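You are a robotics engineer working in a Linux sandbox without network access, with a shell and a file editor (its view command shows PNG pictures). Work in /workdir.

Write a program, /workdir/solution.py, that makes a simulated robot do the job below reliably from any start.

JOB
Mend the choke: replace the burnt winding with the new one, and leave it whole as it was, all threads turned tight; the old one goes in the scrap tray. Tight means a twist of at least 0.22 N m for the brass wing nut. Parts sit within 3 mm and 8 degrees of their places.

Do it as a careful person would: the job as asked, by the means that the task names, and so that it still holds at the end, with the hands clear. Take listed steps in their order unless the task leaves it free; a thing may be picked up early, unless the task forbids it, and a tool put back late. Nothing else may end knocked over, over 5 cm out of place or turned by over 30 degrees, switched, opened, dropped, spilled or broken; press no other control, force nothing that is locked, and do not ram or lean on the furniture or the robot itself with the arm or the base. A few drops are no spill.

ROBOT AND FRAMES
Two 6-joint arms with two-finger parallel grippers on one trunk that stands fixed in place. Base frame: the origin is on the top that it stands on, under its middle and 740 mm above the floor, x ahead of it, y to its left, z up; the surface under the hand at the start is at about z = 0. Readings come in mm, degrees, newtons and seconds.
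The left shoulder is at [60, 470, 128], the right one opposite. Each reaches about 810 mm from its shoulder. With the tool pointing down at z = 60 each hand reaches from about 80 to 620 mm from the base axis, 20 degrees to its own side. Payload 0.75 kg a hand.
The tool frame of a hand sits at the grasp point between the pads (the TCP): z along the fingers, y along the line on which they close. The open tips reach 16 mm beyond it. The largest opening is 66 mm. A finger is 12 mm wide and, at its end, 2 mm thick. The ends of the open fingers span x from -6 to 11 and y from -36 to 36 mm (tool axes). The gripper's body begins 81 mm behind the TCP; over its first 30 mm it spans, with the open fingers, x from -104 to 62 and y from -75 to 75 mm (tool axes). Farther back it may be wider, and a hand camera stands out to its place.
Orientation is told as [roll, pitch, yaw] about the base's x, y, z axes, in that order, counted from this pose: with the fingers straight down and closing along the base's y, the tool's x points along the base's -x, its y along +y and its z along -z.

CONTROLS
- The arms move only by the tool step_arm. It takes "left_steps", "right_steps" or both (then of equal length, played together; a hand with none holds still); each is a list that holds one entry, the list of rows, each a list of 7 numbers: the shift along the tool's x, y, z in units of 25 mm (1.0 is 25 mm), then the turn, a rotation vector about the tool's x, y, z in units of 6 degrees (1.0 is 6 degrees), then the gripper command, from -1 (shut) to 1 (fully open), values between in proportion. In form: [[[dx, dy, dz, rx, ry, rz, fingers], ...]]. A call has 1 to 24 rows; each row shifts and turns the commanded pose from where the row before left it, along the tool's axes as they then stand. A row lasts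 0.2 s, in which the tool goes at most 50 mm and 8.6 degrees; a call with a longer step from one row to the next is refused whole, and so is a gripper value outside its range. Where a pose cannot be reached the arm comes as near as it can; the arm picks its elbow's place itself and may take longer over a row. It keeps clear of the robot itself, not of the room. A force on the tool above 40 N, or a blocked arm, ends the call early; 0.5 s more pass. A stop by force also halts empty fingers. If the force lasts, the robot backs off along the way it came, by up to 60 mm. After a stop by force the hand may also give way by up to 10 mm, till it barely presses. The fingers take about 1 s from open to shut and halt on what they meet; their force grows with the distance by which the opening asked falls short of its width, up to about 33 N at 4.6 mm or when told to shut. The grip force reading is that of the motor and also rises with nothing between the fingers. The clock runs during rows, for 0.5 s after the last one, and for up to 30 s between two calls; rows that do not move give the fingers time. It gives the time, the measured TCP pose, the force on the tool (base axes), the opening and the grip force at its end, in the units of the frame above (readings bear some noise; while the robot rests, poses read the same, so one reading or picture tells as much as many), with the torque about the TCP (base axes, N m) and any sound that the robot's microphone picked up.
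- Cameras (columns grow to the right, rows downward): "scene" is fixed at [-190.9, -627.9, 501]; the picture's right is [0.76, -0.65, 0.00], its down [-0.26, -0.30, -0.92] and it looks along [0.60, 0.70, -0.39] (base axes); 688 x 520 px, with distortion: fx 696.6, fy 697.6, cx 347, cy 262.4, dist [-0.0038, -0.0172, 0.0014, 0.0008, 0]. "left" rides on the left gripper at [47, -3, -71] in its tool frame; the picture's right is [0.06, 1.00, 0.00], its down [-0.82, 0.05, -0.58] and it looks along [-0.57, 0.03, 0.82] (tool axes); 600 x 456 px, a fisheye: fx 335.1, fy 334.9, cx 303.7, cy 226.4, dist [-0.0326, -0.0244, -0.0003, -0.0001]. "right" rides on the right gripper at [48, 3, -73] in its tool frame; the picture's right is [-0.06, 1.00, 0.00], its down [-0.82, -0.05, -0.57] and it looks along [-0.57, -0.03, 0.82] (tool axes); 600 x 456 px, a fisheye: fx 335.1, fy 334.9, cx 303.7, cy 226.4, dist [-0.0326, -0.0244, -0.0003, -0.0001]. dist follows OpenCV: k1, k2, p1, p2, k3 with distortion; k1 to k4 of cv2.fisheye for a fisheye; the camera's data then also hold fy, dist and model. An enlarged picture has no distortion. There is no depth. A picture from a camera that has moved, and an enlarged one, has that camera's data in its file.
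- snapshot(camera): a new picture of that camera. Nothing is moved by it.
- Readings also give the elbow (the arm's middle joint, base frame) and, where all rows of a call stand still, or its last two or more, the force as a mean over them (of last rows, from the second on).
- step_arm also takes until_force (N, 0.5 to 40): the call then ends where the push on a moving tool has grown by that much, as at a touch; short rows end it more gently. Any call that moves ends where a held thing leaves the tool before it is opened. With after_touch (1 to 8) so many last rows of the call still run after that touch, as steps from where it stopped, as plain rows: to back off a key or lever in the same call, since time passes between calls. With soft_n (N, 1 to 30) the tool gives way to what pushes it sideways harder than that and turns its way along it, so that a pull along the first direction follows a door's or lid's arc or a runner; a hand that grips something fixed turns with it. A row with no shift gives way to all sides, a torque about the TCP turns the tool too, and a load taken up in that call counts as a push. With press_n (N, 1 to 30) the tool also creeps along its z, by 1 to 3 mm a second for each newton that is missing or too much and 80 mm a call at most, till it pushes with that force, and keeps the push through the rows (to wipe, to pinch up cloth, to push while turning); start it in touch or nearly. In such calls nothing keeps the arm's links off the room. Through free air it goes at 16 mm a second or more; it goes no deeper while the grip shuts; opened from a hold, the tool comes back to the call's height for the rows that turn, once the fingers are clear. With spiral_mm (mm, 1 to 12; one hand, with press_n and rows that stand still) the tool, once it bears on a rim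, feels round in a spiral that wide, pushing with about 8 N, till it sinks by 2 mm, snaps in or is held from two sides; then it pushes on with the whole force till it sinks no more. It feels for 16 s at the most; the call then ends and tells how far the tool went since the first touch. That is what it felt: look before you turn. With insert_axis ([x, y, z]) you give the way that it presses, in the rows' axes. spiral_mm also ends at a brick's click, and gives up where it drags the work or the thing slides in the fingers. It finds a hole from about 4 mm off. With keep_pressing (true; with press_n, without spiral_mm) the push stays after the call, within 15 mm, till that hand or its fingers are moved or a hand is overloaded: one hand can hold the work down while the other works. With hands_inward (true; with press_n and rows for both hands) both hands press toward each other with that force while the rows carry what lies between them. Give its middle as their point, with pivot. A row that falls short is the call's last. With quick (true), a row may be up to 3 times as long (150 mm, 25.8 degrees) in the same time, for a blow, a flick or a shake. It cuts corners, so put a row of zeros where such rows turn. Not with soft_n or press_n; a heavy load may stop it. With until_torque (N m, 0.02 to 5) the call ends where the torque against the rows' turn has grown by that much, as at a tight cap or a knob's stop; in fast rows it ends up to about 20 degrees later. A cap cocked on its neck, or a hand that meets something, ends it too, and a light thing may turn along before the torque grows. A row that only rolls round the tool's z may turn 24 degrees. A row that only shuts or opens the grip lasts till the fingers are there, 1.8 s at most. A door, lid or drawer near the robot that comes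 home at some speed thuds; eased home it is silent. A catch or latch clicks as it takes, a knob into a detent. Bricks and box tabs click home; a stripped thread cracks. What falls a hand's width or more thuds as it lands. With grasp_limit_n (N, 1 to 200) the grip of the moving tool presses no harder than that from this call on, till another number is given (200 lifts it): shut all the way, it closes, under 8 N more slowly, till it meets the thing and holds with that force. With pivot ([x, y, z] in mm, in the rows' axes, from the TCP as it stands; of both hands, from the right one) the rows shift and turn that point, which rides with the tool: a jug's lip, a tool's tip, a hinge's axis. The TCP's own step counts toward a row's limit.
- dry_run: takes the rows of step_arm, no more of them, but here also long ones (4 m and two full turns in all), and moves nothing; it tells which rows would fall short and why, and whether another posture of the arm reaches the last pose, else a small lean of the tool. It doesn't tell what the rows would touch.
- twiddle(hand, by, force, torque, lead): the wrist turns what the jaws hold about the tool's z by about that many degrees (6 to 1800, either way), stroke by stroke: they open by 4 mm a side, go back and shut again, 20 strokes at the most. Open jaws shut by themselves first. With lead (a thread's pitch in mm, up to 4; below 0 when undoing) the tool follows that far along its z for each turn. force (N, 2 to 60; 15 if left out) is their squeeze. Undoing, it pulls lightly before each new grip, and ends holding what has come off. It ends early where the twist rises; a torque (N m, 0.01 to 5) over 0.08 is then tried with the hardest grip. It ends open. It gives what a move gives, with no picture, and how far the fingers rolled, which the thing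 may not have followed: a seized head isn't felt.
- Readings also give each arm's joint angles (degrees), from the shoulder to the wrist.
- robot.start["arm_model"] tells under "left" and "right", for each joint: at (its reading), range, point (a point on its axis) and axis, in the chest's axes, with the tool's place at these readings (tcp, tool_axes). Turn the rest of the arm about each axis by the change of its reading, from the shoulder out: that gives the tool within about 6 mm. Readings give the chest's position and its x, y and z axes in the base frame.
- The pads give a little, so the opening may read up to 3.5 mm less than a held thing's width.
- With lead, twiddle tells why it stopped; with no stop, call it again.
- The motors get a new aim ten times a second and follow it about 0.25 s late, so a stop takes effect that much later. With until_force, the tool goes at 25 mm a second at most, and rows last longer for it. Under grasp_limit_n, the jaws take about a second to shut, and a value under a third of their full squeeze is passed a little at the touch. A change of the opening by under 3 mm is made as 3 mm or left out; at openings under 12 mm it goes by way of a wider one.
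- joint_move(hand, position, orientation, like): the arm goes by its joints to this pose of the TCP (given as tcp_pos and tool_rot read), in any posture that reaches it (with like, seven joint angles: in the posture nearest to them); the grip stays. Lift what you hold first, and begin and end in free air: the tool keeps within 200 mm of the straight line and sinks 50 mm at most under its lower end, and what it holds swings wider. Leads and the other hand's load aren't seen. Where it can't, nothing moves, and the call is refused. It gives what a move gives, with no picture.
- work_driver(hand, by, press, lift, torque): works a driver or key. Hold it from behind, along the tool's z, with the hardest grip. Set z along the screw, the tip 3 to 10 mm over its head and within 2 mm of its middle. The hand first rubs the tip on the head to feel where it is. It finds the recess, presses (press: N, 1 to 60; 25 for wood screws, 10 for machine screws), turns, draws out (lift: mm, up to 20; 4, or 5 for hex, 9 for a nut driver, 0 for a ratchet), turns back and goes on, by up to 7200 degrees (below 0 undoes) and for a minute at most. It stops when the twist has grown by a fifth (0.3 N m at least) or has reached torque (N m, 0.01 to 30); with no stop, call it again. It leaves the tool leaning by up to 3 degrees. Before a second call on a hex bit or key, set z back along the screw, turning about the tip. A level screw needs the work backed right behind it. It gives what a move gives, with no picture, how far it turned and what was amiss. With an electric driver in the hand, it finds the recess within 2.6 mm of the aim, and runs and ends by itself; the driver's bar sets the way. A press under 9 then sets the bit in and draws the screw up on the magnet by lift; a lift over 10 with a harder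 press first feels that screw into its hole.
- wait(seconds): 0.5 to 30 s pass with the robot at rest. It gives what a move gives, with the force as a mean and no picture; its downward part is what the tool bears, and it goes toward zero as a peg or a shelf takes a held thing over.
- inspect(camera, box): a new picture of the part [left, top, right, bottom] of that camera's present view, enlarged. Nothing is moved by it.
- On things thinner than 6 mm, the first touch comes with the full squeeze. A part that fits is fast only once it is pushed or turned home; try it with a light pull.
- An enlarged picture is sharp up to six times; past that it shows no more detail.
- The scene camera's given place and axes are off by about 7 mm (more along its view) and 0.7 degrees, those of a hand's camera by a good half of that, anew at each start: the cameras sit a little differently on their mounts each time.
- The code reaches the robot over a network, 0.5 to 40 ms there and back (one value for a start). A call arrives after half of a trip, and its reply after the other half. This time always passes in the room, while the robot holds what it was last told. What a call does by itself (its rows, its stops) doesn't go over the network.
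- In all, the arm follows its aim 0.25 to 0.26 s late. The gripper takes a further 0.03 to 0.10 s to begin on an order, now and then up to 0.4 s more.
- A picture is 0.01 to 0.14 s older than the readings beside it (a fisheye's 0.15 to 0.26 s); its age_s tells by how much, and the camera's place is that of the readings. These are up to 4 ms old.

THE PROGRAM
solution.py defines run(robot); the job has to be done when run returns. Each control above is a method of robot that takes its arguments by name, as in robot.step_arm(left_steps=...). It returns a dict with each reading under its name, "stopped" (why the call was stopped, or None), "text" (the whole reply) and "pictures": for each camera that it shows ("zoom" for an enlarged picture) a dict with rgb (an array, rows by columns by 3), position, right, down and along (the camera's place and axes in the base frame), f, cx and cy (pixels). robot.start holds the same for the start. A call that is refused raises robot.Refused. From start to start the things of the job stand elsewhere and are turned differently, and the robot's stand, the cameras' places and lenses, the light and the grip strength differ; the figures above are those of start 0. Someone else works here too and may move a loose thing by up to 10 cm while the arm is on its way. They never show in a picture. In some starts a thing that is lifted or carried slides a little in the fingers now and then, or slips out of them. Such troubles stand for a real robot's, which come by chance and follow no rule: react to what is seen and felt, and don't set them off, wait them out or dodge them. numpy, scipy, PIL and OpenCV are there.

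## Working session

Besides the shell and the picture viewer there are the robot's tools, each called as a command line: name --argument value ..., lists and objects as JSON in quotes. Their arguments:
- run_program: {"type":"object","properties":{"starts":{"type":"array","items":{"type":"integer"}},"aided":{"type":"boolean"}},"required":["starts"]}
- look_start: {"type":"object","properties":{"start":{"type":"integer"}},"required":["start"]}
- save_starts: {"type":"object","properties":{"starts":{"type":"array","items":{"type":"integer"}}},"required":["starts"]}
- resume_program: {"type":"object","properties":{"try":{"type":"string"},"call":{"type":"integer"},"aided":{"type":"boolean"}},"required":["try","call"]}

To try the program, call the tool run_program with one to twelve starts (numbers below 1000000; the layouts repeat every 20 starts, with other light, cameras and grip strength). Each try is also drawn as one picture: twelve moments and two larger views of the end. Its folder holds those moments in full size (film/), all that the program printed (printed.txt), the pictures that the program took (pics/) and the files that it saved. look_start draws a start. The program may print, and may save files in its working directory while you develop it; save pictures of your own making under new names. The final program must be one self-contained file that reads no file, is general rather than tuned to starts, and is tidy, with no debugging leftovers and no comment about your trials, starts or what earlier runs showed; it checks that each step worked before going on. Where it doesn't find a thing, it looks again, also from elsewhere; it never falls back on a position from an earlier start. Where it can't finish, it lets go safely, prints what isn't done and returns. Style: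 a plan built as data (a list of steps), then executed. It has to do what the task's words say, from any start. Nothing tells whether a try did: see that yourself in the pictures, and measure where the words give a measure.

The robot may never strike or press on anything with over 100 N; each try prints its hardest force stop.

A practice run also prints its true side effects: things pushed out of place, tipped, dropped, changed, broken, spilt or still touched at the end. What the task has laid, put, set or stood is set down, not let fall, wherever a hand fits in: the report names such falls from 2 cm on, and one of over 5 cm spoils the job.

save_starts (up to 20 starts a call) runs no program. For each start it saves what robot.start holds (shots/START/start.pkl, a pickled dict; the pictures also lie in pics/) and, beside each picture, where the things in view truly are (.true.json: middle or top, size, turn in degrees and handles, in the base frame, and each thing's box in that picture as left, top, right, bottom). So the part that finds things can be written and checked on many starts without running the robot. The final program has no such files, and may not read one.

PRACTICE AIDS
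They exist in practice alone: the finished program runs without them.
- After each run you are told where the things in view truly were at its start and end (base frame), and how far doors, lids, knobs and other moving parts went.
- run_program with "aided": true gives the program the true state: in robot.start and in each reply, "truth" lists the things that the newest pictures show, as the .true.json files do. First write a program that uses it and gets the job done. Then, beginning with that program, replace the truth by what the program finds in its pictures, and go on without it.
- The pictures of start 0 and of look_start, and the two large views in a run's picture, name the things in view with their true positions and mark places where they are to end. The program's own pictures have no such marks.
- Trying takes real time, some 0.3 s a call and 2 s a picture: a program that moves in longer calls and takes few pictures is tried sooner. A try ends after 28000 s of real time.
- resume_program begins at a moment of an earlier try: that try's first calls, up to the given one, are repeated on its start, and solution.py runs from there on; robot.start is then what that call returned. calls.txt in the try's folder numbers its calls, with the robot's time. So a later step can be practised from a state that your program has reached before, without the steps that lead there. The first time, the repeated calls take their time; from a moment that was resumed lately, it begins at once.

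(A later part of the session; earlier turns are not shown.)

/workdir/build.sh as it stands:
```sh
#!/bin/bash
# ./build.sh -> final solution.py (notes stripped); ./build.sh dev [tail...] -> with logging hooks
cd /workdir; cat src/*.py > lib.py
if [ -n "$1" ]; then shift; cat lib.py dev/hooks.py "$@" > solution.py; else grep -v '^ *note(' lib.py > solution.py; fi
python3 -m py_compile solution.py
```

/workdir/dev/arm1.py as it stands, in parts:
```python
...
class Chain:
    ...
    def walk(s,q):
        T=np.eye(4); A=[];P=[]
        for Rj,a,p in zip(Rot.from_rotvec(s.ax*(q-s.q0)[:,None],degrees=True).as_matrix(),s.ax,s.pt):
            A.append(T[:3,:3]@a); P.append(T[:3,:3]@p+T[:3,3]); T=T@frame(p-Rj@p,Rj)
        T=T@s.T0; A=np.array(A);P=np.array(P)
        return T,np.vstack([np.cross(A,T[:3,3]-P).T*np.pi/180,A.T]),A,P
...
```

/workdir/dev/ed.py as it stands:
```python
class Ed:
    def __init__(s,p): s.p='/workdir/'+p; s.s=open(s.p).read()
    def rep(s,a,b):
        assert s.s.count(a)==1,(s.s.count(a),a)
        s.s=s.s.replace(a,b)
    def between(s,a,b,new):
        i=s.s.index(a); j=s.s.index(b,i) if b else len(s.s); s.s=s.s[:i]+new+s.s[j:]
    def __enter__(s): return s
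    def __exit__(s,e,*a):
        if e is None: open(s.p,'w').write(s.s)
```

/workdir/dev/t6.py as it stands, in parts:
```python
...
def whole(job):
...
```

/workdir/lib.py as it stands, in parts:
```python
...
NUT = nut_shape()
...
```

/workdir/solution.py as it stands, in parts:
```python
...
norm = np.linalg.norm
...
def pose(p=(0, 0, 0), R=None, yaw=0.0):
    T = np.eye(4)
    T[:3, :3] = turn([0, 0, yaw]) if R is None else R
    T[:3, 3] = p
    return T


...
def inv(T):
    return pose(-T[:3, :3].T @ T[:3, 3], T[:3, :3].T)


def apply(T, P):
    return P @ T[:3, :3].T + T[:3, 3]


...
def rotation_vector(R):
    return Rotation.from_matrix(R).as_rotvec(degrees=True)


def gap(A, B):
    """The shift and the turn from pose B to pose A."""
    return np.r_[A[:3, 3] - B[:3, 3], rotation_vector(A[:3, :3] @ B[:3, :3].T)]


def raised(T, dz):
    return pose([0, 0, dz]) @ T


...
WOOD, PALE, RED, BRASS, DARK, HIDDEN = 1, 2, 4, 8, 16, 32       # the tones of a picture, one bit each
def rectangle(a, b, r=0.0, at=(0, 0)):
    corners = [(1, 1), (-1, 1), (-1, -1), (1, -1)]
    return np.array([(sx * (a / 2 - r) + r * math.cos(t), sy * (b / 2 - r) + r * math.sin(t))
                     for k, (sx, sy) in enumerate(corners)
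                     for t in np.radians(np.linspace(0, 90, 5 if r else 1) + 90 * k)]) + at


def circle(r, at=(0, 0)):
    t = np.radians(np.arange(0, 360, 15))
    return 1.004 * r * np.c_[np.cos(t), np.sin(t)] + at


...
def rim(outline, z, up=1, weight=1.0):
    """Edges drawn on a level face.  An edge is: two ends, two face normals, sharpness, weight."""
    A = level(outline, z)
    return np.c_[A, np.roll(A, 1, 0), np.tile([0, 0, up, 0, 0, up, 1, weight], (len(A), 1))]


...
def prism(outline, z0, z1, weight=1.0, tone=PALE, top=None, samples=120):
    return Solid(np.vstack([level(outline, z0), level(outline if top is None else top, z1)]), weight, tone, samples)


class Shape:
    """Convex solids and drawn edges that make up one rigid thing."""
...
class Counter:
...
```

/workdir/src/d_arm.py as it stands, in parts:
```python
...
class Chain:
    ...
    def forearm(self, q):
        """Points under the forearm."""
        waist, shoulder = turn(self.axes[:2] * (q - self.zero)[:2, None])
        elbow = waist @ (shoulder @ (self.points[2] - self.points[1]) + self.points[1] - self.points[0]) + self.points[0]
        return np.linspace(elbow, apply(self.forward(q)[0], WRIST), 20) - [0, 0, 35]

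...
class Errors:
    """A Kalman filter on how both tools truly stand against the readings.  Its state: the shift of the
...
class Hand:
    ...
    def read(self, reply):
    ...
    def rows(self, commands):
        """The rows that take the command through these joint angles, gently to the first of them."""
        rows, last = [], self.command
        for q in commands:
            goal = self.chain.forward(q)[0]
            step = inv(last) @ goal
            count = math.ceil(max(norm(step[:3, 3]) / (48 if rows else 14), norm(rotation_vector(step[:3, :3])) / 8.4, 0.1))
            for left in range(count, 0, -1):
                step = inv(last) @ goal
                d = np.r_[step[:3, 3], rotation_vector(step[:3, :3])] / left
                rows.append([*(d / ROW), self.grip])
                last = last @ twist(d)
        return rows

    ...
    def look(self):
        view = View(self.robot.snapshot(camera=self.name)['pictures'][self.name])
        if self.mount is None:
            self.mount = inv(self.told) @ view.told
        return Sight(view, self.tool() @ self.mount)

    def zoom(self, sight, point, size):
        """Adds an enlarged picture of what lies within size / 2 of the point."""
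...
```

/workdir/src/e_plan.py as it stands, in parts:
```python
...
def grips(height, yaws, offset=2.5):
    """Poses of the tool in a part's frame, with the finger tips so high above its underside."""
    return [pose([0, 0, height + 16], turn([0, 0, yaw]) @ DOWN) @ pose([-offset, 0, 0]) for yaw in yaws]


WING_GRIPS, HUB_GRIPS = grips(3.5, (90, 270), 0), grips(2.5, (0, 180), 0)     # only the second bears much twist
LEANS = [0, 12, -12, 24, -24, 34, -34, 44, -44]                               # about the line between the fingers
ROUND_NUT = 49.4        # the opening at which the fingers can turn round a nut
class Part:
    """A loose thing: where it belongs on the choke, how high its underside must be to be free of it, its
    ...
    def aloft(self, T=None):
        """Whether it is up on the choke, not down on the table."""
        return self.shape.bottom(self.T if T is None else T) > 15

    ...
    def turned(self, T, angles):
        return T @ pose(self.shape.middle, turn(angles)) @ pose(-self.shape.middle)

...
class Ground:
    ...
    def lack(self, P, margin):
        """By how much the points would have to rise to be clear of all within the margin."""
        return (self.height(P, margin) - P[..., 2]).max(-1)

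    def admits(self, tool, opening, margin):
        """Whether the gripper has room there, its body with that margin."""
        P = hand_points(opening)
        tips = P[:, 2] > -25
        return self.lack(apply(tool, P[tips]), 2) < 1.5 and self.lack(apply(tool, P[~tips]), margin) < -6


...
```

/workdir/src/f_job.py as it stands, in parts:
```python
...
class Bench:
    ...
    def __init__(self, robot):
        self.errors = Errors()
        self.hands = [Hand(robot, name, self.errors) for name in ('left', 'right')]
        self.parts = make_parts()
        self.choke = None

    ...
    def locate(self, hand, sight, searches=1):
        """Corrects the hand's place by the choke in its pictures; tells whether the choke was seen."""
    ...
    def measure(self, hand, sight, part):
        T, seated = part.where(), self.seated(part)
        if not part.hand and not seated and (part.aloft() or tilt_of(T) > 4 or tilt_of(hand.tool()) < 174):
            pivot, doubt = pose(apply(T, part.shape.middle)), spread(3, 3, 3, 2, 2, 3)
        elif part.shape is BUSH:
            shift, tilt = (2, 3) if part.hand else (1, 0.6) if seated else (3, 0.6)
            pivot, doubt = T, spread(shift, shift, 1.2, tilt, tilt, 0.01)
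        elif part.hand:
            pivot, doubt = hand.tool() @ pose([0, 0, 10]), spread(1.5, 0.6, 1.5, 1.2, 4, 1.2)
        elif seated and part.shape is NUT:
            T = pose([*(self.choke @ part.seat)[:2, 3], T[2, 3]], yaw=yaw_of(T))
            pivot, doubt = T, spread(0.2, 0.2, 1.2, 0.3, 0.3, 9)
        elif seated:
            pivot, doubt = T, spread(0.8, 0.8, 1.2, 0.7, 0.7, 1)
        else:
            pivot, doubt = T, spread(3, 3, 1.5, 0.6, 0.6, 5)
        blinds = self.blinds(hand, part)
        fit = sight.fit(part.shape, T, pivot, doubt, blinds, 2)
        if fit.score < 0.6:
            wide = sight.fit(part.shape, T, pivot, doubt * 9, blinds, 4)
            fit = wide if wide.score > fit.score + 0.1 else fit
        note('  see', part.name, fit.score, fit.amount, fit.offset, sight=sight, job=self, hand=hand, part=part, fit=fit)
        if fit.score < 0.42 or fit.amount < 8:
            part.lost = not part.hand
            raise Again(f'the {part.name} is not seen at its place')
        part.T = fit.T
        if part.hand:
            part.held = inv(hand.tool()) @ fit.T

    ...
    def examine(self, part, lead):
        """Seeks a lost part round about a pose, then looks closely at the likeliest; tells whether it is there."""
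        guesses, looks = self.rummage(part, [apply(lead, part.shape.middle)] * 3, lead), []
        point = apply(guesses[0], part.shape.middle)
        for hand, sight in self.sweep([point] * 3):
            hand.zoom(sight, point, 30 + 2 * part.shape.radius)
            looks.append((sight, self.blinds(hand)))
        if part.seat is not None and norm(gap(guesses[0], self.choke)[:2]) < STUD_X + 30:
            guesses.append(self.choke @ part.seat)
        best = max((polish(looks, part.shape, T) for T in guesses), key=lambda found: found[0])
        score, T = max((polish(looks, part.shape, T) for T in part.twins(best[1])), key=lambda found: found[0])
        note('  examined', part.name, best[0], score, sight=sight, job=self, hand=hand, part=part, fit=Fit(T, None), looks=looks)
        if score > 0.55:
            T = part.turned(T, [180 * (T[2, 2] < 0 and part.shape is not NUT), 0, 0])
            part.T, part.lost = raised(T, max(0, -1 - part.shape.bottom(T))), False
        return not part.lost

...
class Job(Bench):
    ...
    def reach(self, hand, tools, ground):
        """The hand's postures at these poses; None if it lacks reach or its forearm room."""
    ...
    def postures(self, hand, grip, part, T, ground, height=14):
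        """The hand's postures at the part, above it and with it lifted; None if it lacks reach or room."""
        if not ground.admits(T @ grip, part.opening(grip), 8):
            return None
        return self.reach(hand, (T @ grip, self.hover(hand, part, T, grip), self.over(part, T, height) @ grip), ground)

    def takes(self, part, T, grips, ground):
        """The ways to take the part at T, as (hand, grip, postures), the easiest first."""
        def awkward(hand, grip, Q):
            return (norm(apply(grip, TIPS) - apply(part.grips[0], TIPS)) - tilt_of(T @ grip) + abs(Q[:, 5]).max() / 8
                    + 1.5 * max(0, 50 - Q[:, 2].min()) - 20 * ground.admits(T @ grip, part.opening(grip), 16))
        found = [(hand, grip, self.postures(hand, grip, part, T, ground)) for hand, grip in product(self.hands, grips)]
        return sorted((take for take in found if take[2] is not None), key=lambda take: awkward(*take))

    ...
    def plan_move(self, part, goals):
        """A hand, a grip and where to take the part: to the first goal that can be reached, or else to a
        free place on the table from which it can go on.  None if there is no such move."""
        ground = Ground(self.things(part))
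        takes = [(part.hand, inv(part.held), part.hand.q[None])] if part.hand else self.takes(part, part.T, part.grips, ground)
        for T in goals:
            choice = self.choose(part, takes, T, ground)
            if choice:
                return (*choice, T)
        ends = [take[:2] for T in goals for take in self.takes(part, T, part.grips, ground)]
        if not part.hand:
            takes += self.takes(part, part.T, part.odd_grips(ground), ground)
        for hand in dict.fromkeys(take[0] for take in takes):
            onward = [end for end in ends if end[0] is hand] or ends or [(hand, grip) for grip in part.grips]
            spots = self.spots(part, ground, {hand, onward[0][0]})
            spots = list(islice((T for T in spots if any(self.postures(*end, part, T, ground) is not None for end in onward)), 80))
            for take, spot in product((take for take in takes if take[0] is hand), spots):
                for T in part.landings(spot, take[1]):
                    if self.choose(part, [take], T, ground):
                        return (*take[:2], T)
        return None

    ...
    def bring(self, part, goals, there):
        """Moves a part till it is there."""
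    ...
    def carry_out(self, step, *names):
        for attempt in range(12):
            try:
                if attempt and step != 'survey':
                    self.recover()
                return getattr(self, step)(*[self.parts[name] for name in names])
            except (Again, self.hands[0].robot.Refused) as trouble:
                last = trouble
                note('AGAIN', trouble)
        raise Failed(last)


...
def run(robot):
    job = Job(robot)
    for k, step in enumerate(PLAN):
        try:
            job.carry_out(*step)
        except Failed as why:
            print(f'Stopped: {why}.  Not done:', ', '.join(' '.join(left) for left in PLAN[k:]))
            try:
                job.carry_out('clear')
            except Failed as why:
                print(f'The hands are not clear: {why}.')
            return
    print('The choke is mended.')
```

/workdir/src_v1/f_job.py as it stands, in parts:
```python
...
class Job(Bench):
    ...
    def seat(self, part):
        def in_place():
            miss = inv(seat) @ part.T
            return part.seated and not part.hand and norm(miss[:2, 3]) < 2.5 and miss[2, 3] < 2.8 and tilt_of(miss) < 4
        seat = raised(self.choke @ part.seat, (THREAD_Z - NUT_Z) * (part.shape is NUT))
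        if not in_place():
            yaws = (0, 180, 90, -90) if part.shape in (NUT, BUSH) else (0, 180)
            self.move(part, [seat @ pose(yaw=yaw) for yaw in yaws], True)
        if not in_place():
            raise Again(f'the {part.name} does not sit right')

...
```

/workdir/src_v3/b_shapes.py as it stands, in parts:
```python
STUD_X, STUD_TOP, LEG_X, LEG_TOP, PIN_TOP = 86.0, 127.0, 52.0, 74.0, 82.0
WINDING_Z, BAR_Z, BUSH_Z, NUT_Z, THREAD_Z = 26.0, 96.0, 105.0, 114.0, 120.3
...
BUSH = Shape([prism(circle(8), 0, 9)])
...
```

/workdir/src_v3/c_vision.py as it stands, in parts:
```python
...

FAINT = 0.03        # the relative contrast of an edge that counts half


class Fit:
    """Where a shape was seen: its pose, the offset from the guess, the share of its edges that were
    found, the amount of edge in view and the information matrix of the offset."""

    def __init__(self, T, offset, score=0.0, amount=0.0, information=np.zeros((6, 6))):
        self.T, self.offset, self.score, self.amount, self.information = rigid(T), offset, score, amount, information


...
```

View /tmp/m.png

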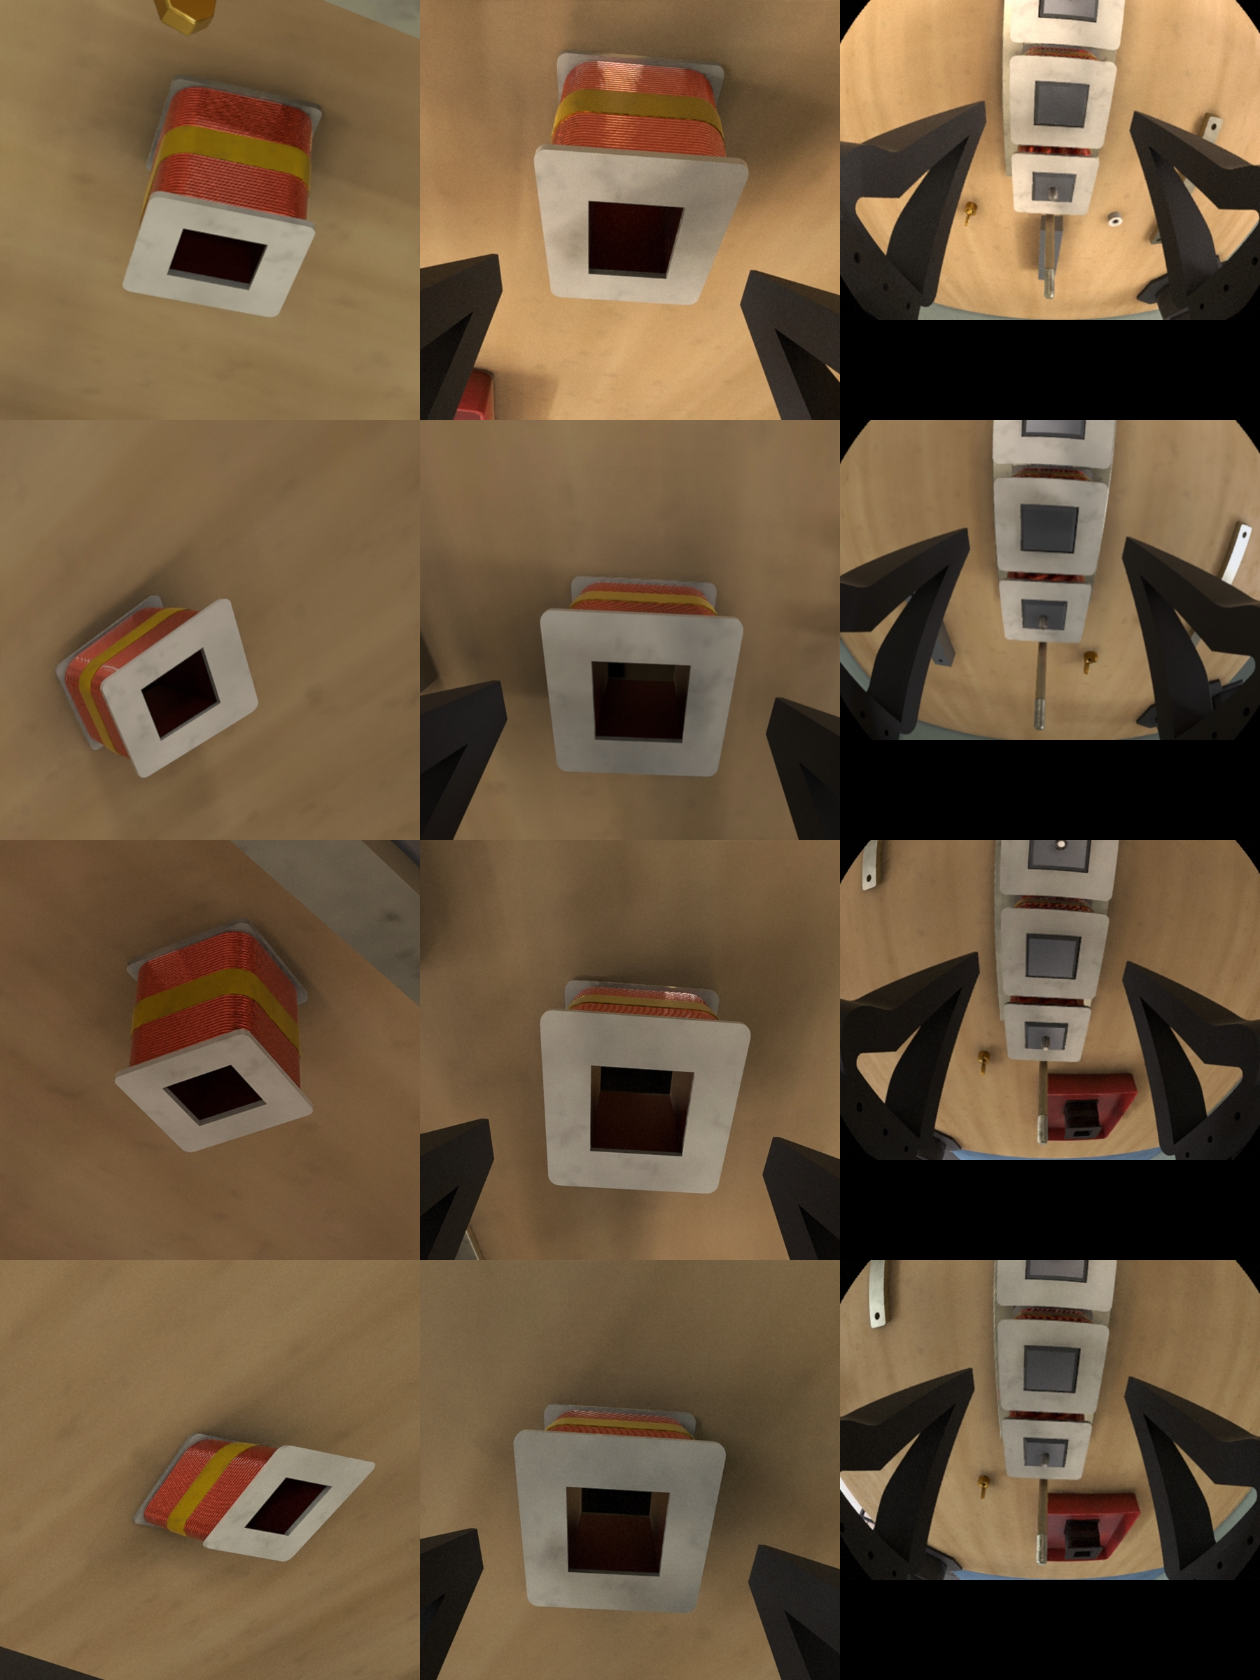

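```bash
cd /workdir; python3 - <<'E'
import sys; sys.path.insert(0,'dev')
from ed import Ed
with Ed('src/e_plan.py') as e:
    e.rep("grips(3.5, (90, 270), 0), grips(2.5, (0, 180), 0)","grips(3.5, (90, 270), 0), grips(3.2, (0, 180), 0)")
with Ed('src/f_job.py') as e:
    e.rep('''            T = part.turned(T, [180 * (T[2, 2] < 0 and part.shape is not NUT), 0, 0])
''','''            T = part.turned(T, [180 * (T[2, 2] < 0 and part.shape is not NUT), 0, 0])
            T = part.turned(T, [0, 0, 180 * (T[:3, 0] @ part.T[:3, 0] < 0)])
''')
    e.rep('''        self.errors = Errors()
''','''        self.robot, self.errors = robot, Errors()
''')
    e.rep("except (Again, self.hands[0].robot.Refused) as trouble:","except (Again, np.linalg.LinAlgError, self.robot.Refused) as trouble:")
E
./build.sh; awk 'length>120{print FILENAME":"FNR": "length}' src/*.py | grep -v xxx | wc -l; awk 'length>120 && !/^ *note\(/ {print FILENAME":"FNR":"length": "$0}' src/*.py
```

```text
23
src/b_shapes.py:19:122:               prism(rectangle(150, 30), 3, 24, 0, PALE | DARK), prism(rectangle(22, 24), 26, LEG_TOP - 2, 0, PALE | DARK)]
src/b_shapes.py:35:126:     return Shape([solid], [rim(circle(radius, (side * x, 0)), z, up) for side in (-1, 1) for z, up in ((height, 1), (0, -1))])
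src/c_vision.py:216:123:             if len(best) < count and all(norm(gap(T, B)[:3]) > shape.radius / 2 or norm(gap(T, B)[3:]) > 20 for B in best):
src/c_vision.py:287:124:         skin = np.vstack([np.c_[solid.skin - shape.middle, np.full(len(solid.skin), solid.tone)] for solid in shape.solids])
src/c_vision.py:318:123:         kind = np.c_[p[order] / (8 + size[0] / 16), 5 * R[order, :, 0] * np.sign(R[order, :1, 0]), 2 * abs(R[order, 2, 2])]
src/d_arm.py:35:121:         elbow = waist @ (shoulder @ (self.points[2] - self.points[1]) + self.points[1] - self.points[0]) + self.points[0]
src/d_arm.py:164:124:             count = math.ceil(max(norm(step[:3, 3]) / (48 if rows else 14), norm(rotation_vector(step[:3, :3])) / 8.4, 0.1))
src/d_arm.py:176:136:         pace = np.r_[0.3, 0.7, np.ones(math.ceil(effort - 2)), 0.6, 0.3, 0.1] if effort > 2 else np.ones(math.ceil(effort * 1.5 + 1e-9))
src/e_plan.py:101:128:         parts += [Part(side + ' bush', BUSH, pose([at, 0, BUSH_Z]), STUD_TOP, grips(2.5, (0, 90, 180, 270)), round_about + [z]),
src/e_plan.py:147:126:     lifts = [max(0.0, ground.lack(apply(T, body), 14) + 11, ground.lack(hand.chain.forearm(q), 40) + 11, floor + 16 - T[2, 3])
src/f_job.py:132:125:         if not self.locate(hand, sight) and (at_choke or part.aloft() and not part.hand) and not self.locate(hand, sight, 4):
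src/f_job.py:165:121:                 high = pose(self.choke[:3, 1] * side * (80 - (side * apply(here, part.shape.points)[:, 1]).min())) @ tool
src/f_job.py:321:123:                 options.append((abs(Q[0, 5] - Q[-1, 5]) + abs(Q[:, 5]).max() + 4 * max(0, 45 - Q[:, 2].min()), hand, grip))
src/f_job.py:345:127:         takes = [(part.hand, inv(part.held), part.hand.q[None])] if part.hand else self.takes(part, part.T, part.grips, ground)
src/f_job.py:356:131:             spots = list(islice((T for T in spots if any(self.postures(*end, part, T, ground) is not None for end in onward)), 80))
src/f_job.py:377:135:                     if all(ground.admits(T, 0, 8) for T in tools) and self.reach(hand, tools + [raised(tool, 25)], ground) is not None:
src/f_job.py:518:125:         options = [(hand, grip, hand.solve(self.hover(hand, nut, nut.T, grip))) for hand in self.hands for grip in nut.grips]
src/f_job.py:614:122:         self.bring(part, [], lambda: apply(part.T, part.shape.points)[:, 2].max() < (30 if part.free_z > LEG_TOP else 55))
src/f_job.py:626:132:         self.bring(part, [seat @ pose(yaw=yaw) for yaw in ((0, 180, 90, -90) if part.shape in (NUT, BUSH) else (0, 180))], in_place)
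```

```bash
cd /workdir; python3 - <<'E'
import sys; sys.path.insert(0,'dev')
from ed import Ed
with Ed('src/b_shapes.py') as e:
    e.rep('''PALE | DARK), prism(rectangle(22, 24), 26,''','''PALE | DARK),
              prism(rectangle(22, 24), 26,''')
    e.rep('''    return Shape([solid], [rim(circle(radius, (side * x, 0)), z, up) for side in (-1, 1) for z, up in ((height, 1), (0, -1))])
''','''    holes = [circle(radius, (side * x, 0)) for side in (-1, 1)]
    return Shape([solid], [rim(hole, z, up) for hole in holes for z, up in ((height, 1), (0, -1))])
''')
with Ed('src/c_vision.py') as e:
    e.rep('''shape.radius / 2 or norm(gap(T, B)[3:]) > 20 for B in best):''','''shape.radius / 2
                                         or norm(gap(T, B)[3:]) > 20 for B in best):''')
    e.rep('''np.vstack([np.c_[solid.skin - shape.middle, np.full(len(solid.skin), solid.tone)] for solid in shape.solids])''','''np.vstack([np.c_[s.skin - shape.middle, np.full(len(s.skin), s.tone)] for s in shape.solids])''')
    e.rep('''        kind = np.c_[p[order] / (8 + size[0] / 16), 5 * R[order, :, 0] * np.sign(R[order, :1, 0]), 2 * abs(R[order, 2, 2])]
''','''        axis = R[order, :, 0] * np.sign(R[order, :1, 0])
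        kind = np.c_[p[order] / (8 + size[0] / 16), 5 * axis, 2 * abs(R[order, 2, 2])]
''')
    e.rep('''FAINT = 0.03        # the relative contrast of an edge that counts half


class Fit:''','''class Fit:''')
    e.rep('''pictures

class View:''','''pictures

FAINT = 0.03        # the relative contrast of an edge that counts half


class View:''')
with Ed('src/d_arm.py') as e:
    e.rep('''        elbow = waist @ (shoulder @ (self.points[2] - self.points[1]) + self.points[1] - self.points[0]) + self.points[0]
''','''        a, b, c = self.points[:3]
        elbow = waist @ (shoulder @ (c - b) + b - a) + a
''')
    e.rep('''            step = inv(last) @ goal
            count = math.ceil(max(norm(step[:3, 3]) / (48 if rows else 14), norm(rotation_vector(step[:3, :3])) / 8.4, 0.1))
''','''            whole = gap(goal, last)
            count = math.ceil(max(norm(whole[:3]) / (48 if rows else 14), norm(whole[3:]) / 8.4, 0.1))
''')
    e.rep('''        pace = np.r_[0.3, 0.7, np.ones(math.ceil(effort - 2)), 0.6, 0.3, 0.1] if effort > 2 else np.ones(math.ceil(effort * 1.5 + 1e-9))
''','''        if effort > 2:
            pace = np.r_[0.3, 0.7, np.ones(math.ceil(effort - 2)), 0.6, 0.3, 0.1]
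        else:
            pace = np.ones(math.ceil(effort * 1.5 + 1e-9))
''')
with Ed('src/e_plan.py') as e:
    e.rep('''        parts += [Part(side + ' bush', BUSH, pose([at, 0, BUSH_Z]), STUD_TOP, grips(2.5, (0, 90, 180, 270)), round_about + [z]),
''','''        parts += [Part(side + ' bush', BUSH, pose([at, 0, BUSH_Z]), STUD_TOP, BUSH_GRIPS, round_about + [z]),
''')
    e.rep('''LEANS = [0,''','''BUSH_GRIPS = grips(2.5, (0, 90, 180, 270))
LEANS = [0,''')
    e.rep('''ground.lack(hand.chain.forearm(q), 40) + 11, floor + 16 - T[2, 3])
             for q, T in zip(postures, poses)]''','''ground.lack(hand.chain.forearm(q), 40) + 11,
                 floor + 16 - T[2, 3]) for q, T in zip(postures, poses)]''')
with Ed('src/f_job.py') as e:
    e.rep('''        if not self.locate(hand, sight) and (at_choke or part.aloft() and not part.hand) and not self.locate(hand, sight, 4):
''','''        at_choke = at_choke or part.aloft() and not part.hand
        if not self.locate(hand, sight) and at_choke and not self.locate(hand, sight, 4):
''')
    e.rep('''                high = pose(self.choke[:3, 1] * side * (80 - (side * apply(here, part.shape.points)[:, 1]).min())) @ tool
''','''                out = 80 - (side * apply(here, part.shape.points)[:, 1]).min()
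                high = pose(self.choke[:3, 1] * side * out) @ tool
''')
    e.rep('''                options.append((abs(Q[0, 5] - Q[-1, 5]) + abs(Q[:, 5]).max() + 4 * max(0, 45 - Q[:, 2].min()), hand, grip))
''','''                cost = abs(Q[0, 5] - Q[-1, 5]) + abs(Q[:, 5]).max() + 4 * max(0, 45 - Q[:, 2].min())
                options.append((cost, hand, grip))
''')
    e.rep('''        takes = [(part.hand, inv(part.held), part.hand.q[None])] if part.hand else self.takes(part, part.T, part.grips, ground)
''','''        if part.hand:
            takes = [(part.hand, inv(part.held), part.hand.q[None])]
        else:
            takes = self.takes(part, part.T, part.grips, ground)
''')
    e.rep('''            spots = self.spots(part, ground, {hand, onward[0][0]})
            spots = list(islice((T for T in spots if any(self.postures(*end, part, T, ground) is not None for end in onward)), 80))
''','''            spots = list(islice((T for T in self.spots(part, ground, {hand, onward[0][0]})
                                 if any(self.postures(*end, part, T, ground) is not None for end in onward)), 80))
''')
    e.rep('''                    if all(ground.admits(T, 0, 8) for T in tools) and self.reach(hand, tools + [raised(tool, 25)], ground) is not None:
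''','''                    if (all(ground.admits(T, 0, 8) for T in tools)
                            and self.reach(hand, tools + [raised(tool, 25)], ground) is not None):
''')
    e.rep('''nut.T, grip))) for hand in self.hands for grip in nut.grips]''','''nut.T, grip)))
                   for hand, grip in product(self.hands, nut.grips)]''')
    e.rep('''        self.bring(part, [], lambda: apply(part.T, part.shape.points)[:, 2].max() < (30 if part.free_z > LEG_TOP else 55))
''','''        low = 30 if part.free_z > LEG_TOP else 55
        self.bring(part, [], lambda: apply(part.T, part.shape.points)[:, 2].max() < low)
''')
    e.rep('''        self.bring(part, [seat @ pose(yaw=yaw) for yaw in ((0, 180, 90, -90) if part.shape in (NUT, BUSH) else (0, 180))], in_place)
''','''        yaws = (0, 180, 90, -90) if part.shape in (NUT, BUSH) else (0, 180)
        self.bring(part, [seat @ pose(yaw=yaw) for yaw in yaws], in_place)
''')
    e.rep('''        except Failed as why:
            print(f'Stopped''','''        except Exception as why:        # whatever went wrong, the hands have to be freed
            print(f'Stopped''')
E
./build.sh; awk 'length>120' solution.py | wc -l
cat > dev/lint.py <<'E'
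import ast,sys,collections
t=ast.parse(open('/workdir/solution.py').read())
loads=collections.Counter(n.id for n in ast.walk(t) if isinstance(n,ast.Name) and isinstance(n.ctx,ast.Load))
attrs=collections.Counter(n.attr for n in ast.walk(t) if isinstance(n,ast.Attribute) and isinstance(n.ctx,ast.Load))
strs={n.value for n in ast.walk(t) if isinstance(n,ast.Constant) and isinstance(n.value,str)}
for n in ast.walk(t):
    if isinstance(n,(ast.FunctionDef,ast.ClassDef)) and not loads[n.name] and not attrs[n.name] and n.name not in strs and n.name not in('__init__','run'): print('unused def',n.name)
    if isinstance(n,ast.Attribute) and isinstance(n.ctx,ast.Store) and not attrs[n.attr]: print('unused attr',n.attr,n.lineno)
    if isinstance(n,(ast.Import,ast.ImportFrom)):
        for a in n.names:
            if not loads[a.asname or a.name]: print('unused import',a.name)
    if isinstance(n,ast.FunctionDef):
        L={m.id for m in ast.walk(n) if isinstance(m,ast.Name) and isinstance(m.ctx,ast.Load)}
        S={m.id for m in ast.walk(n) if isinstance(m,ast.Name) and isinstance(m.ctx,ast.Store)}|{a.arg for a in n.args.args}
        for v in S-L-{'_','self'}: print('unused local',n.name,v)
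for n in t.body:
    if isinstance(n,ast.Assign):
        for m in ast.walk(n.targets[0]):
            if isinstance(m,ast.Name) and not loads[m.id]: print('unused global',m.id)
E
python3 dev/lint.py; grep -n "#" solution.py | cut -c1-170; wc solution.py
```

```text
0
unused local awkward hand
25:# ---------------------------------------------------------------- poses
27:DOWN = np.diag([-1.0, 1.0, -1.0])       # the tool's axes with the fingers straight down
94:# ---------------------------------------------------------------- wire models
96:WOOD, PALE, RED, BRASS, DARK, HIDDEN = 1, 2, 4, 8, 16, 32       # the tones of a picture, one bit each
257:# ---------------------------------------------------------------- pictures
259:FAINT = 0.03        # the relative contrast of an edge that counts half
622:# ---------------------------------------------------------------- the arms
624:JOINTS = [0, 1, 3, 4, 5, 6]             # the third of the seven readings belongs to no joint
628:HUB = pose([300, 0, 100])               # the point about which small errors of pose are reckoned
641:        self.low[1:3] = -21.0, 11.0     # keep the elbow bent, and off the wall behind it
707:    SAG = np.array([0, 0.23, 0.04, 0, 0, 0])            # degrees for each mm that a degree lifts the tool
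904:# ---------------------------------------------------------------- parts and ways
911:WING_GRIPS, HUB_GRIPS = grips(3.5, (90, 270), 0), grips(3.2, (0, 180), 0)     # only the second bears much twist
913:LEANS = [0, 12, -12, 24, -24, 34, -34, 44, -44]                               # about the line between the fingers
914:ROUND_NUT = 49.4        # the opening at which the fingers can turn round a nut
1067:# ---------------------------------------------------------------- knowing where things are
1216:    # ---- going about
1328:# ---------------------------------------------------------------- the job
1330:TIGHT = 0.5         # N m as the wrist reads it: the 0.22 asked for, the joint's friction and a margin
1331:PLAY = 22.0         # so far the fingers slide round a tight nut's hub till they meet its wings
1332:LAG = 10.0          # so far a dragged part stays behind the hand's command
1577:    # ---- the wing nuts
1626:    # ---- the steps
1775:        except Exception as why:        # whatever went wrong, the hands have to be freed
 1782 11392 89757 solution.py
```

```bash
cd /workdir; python3 - <<'E'
import sys; sys.path.insert(0,'dev')
from ed import Ed
with Ed('src/f_job.py') as e:
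    e.rep("def awkward(hand, grip, Q):","def awkward(grip, Q):")
    e.rep("key=lambda take: awkward(*take))","key=lambda take: awkward(*take[1:]))")
E
./build.sh; python3 dev/lint.py; cp solution.py final_v1.py; cd dev; timeout 300 python3 t6.py 020_start47 | cut -c1-120
```

```text
== 020_start47
left nut       left from [382. 160. 114.] to [310. 240.   0.] yaw -93 slant 0 lean 0 -> 0 0.8s
left bush      left from [382. 160. 105.] to [250. 210.   0.] yaw -93 slant 0 lean 0 -> 0 1.8s
right nut      right from [372. -11. 114.] to [295. -90.   0.] yaw -93 slant 0 lean 0 -> 0 0.6s
right bush     right from [372. -11. 105.] to [ 310. -165.    0.] yaw -93 slant 0 lean 0 -> 0 1.9s
bar            left from [377.  75.  96.] to [190. 225.   0.] yaw -93 slant 0 lean 0 -> 0 0.9s
yoke           left from [377.  75.  74.] to [520. 300.   0.] yaw -93 slant 0 lean 0 -> 0 0.9s
burnt winding  left from [377.  75.  26.] to [205.   0.   0.] yaw -93 slant 0 lean 0 -> 0 0.6s
burnt winding  right from [205.   0.   0.] to [ 423. -202.    4.] yaw -93 slant 0 lean 0 -> 0 0.1s
new winding    left from [428. 250.   2.] to [377.  75.  26.] yaw -93 slant 0 lean 0 -> 0 0.1s
yoke           left from [520. 300.   0.] to [377.  75.  74.] yaw -93 slant 0 lean 0 -> 0 0.1s
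bar            left from [190. 225.   0.] to [377.  75.  96.] yaw -93 slant 0 lean 0 -> 0 0.1s
left bush      left from [250. 210.   0.] to [382. 160. 105.] yaw -93 slant 0 lean 0 -> 0 0.2s
left nut       left from [310. 240.   0.] to [382. 160. 120.] yaw -93 slant 0 lean 0 -> 0 0.1s
right bush     right from [ 310. -165.    0.] to [372. -11. 105.] yaw -93 slant 0 lean 0 -> 0 0.2s
right nut      right from [295. -90.   0.] to [372. -11. 120.] yaw -93 slant 0 lean 0 -> 0 0.1s
```

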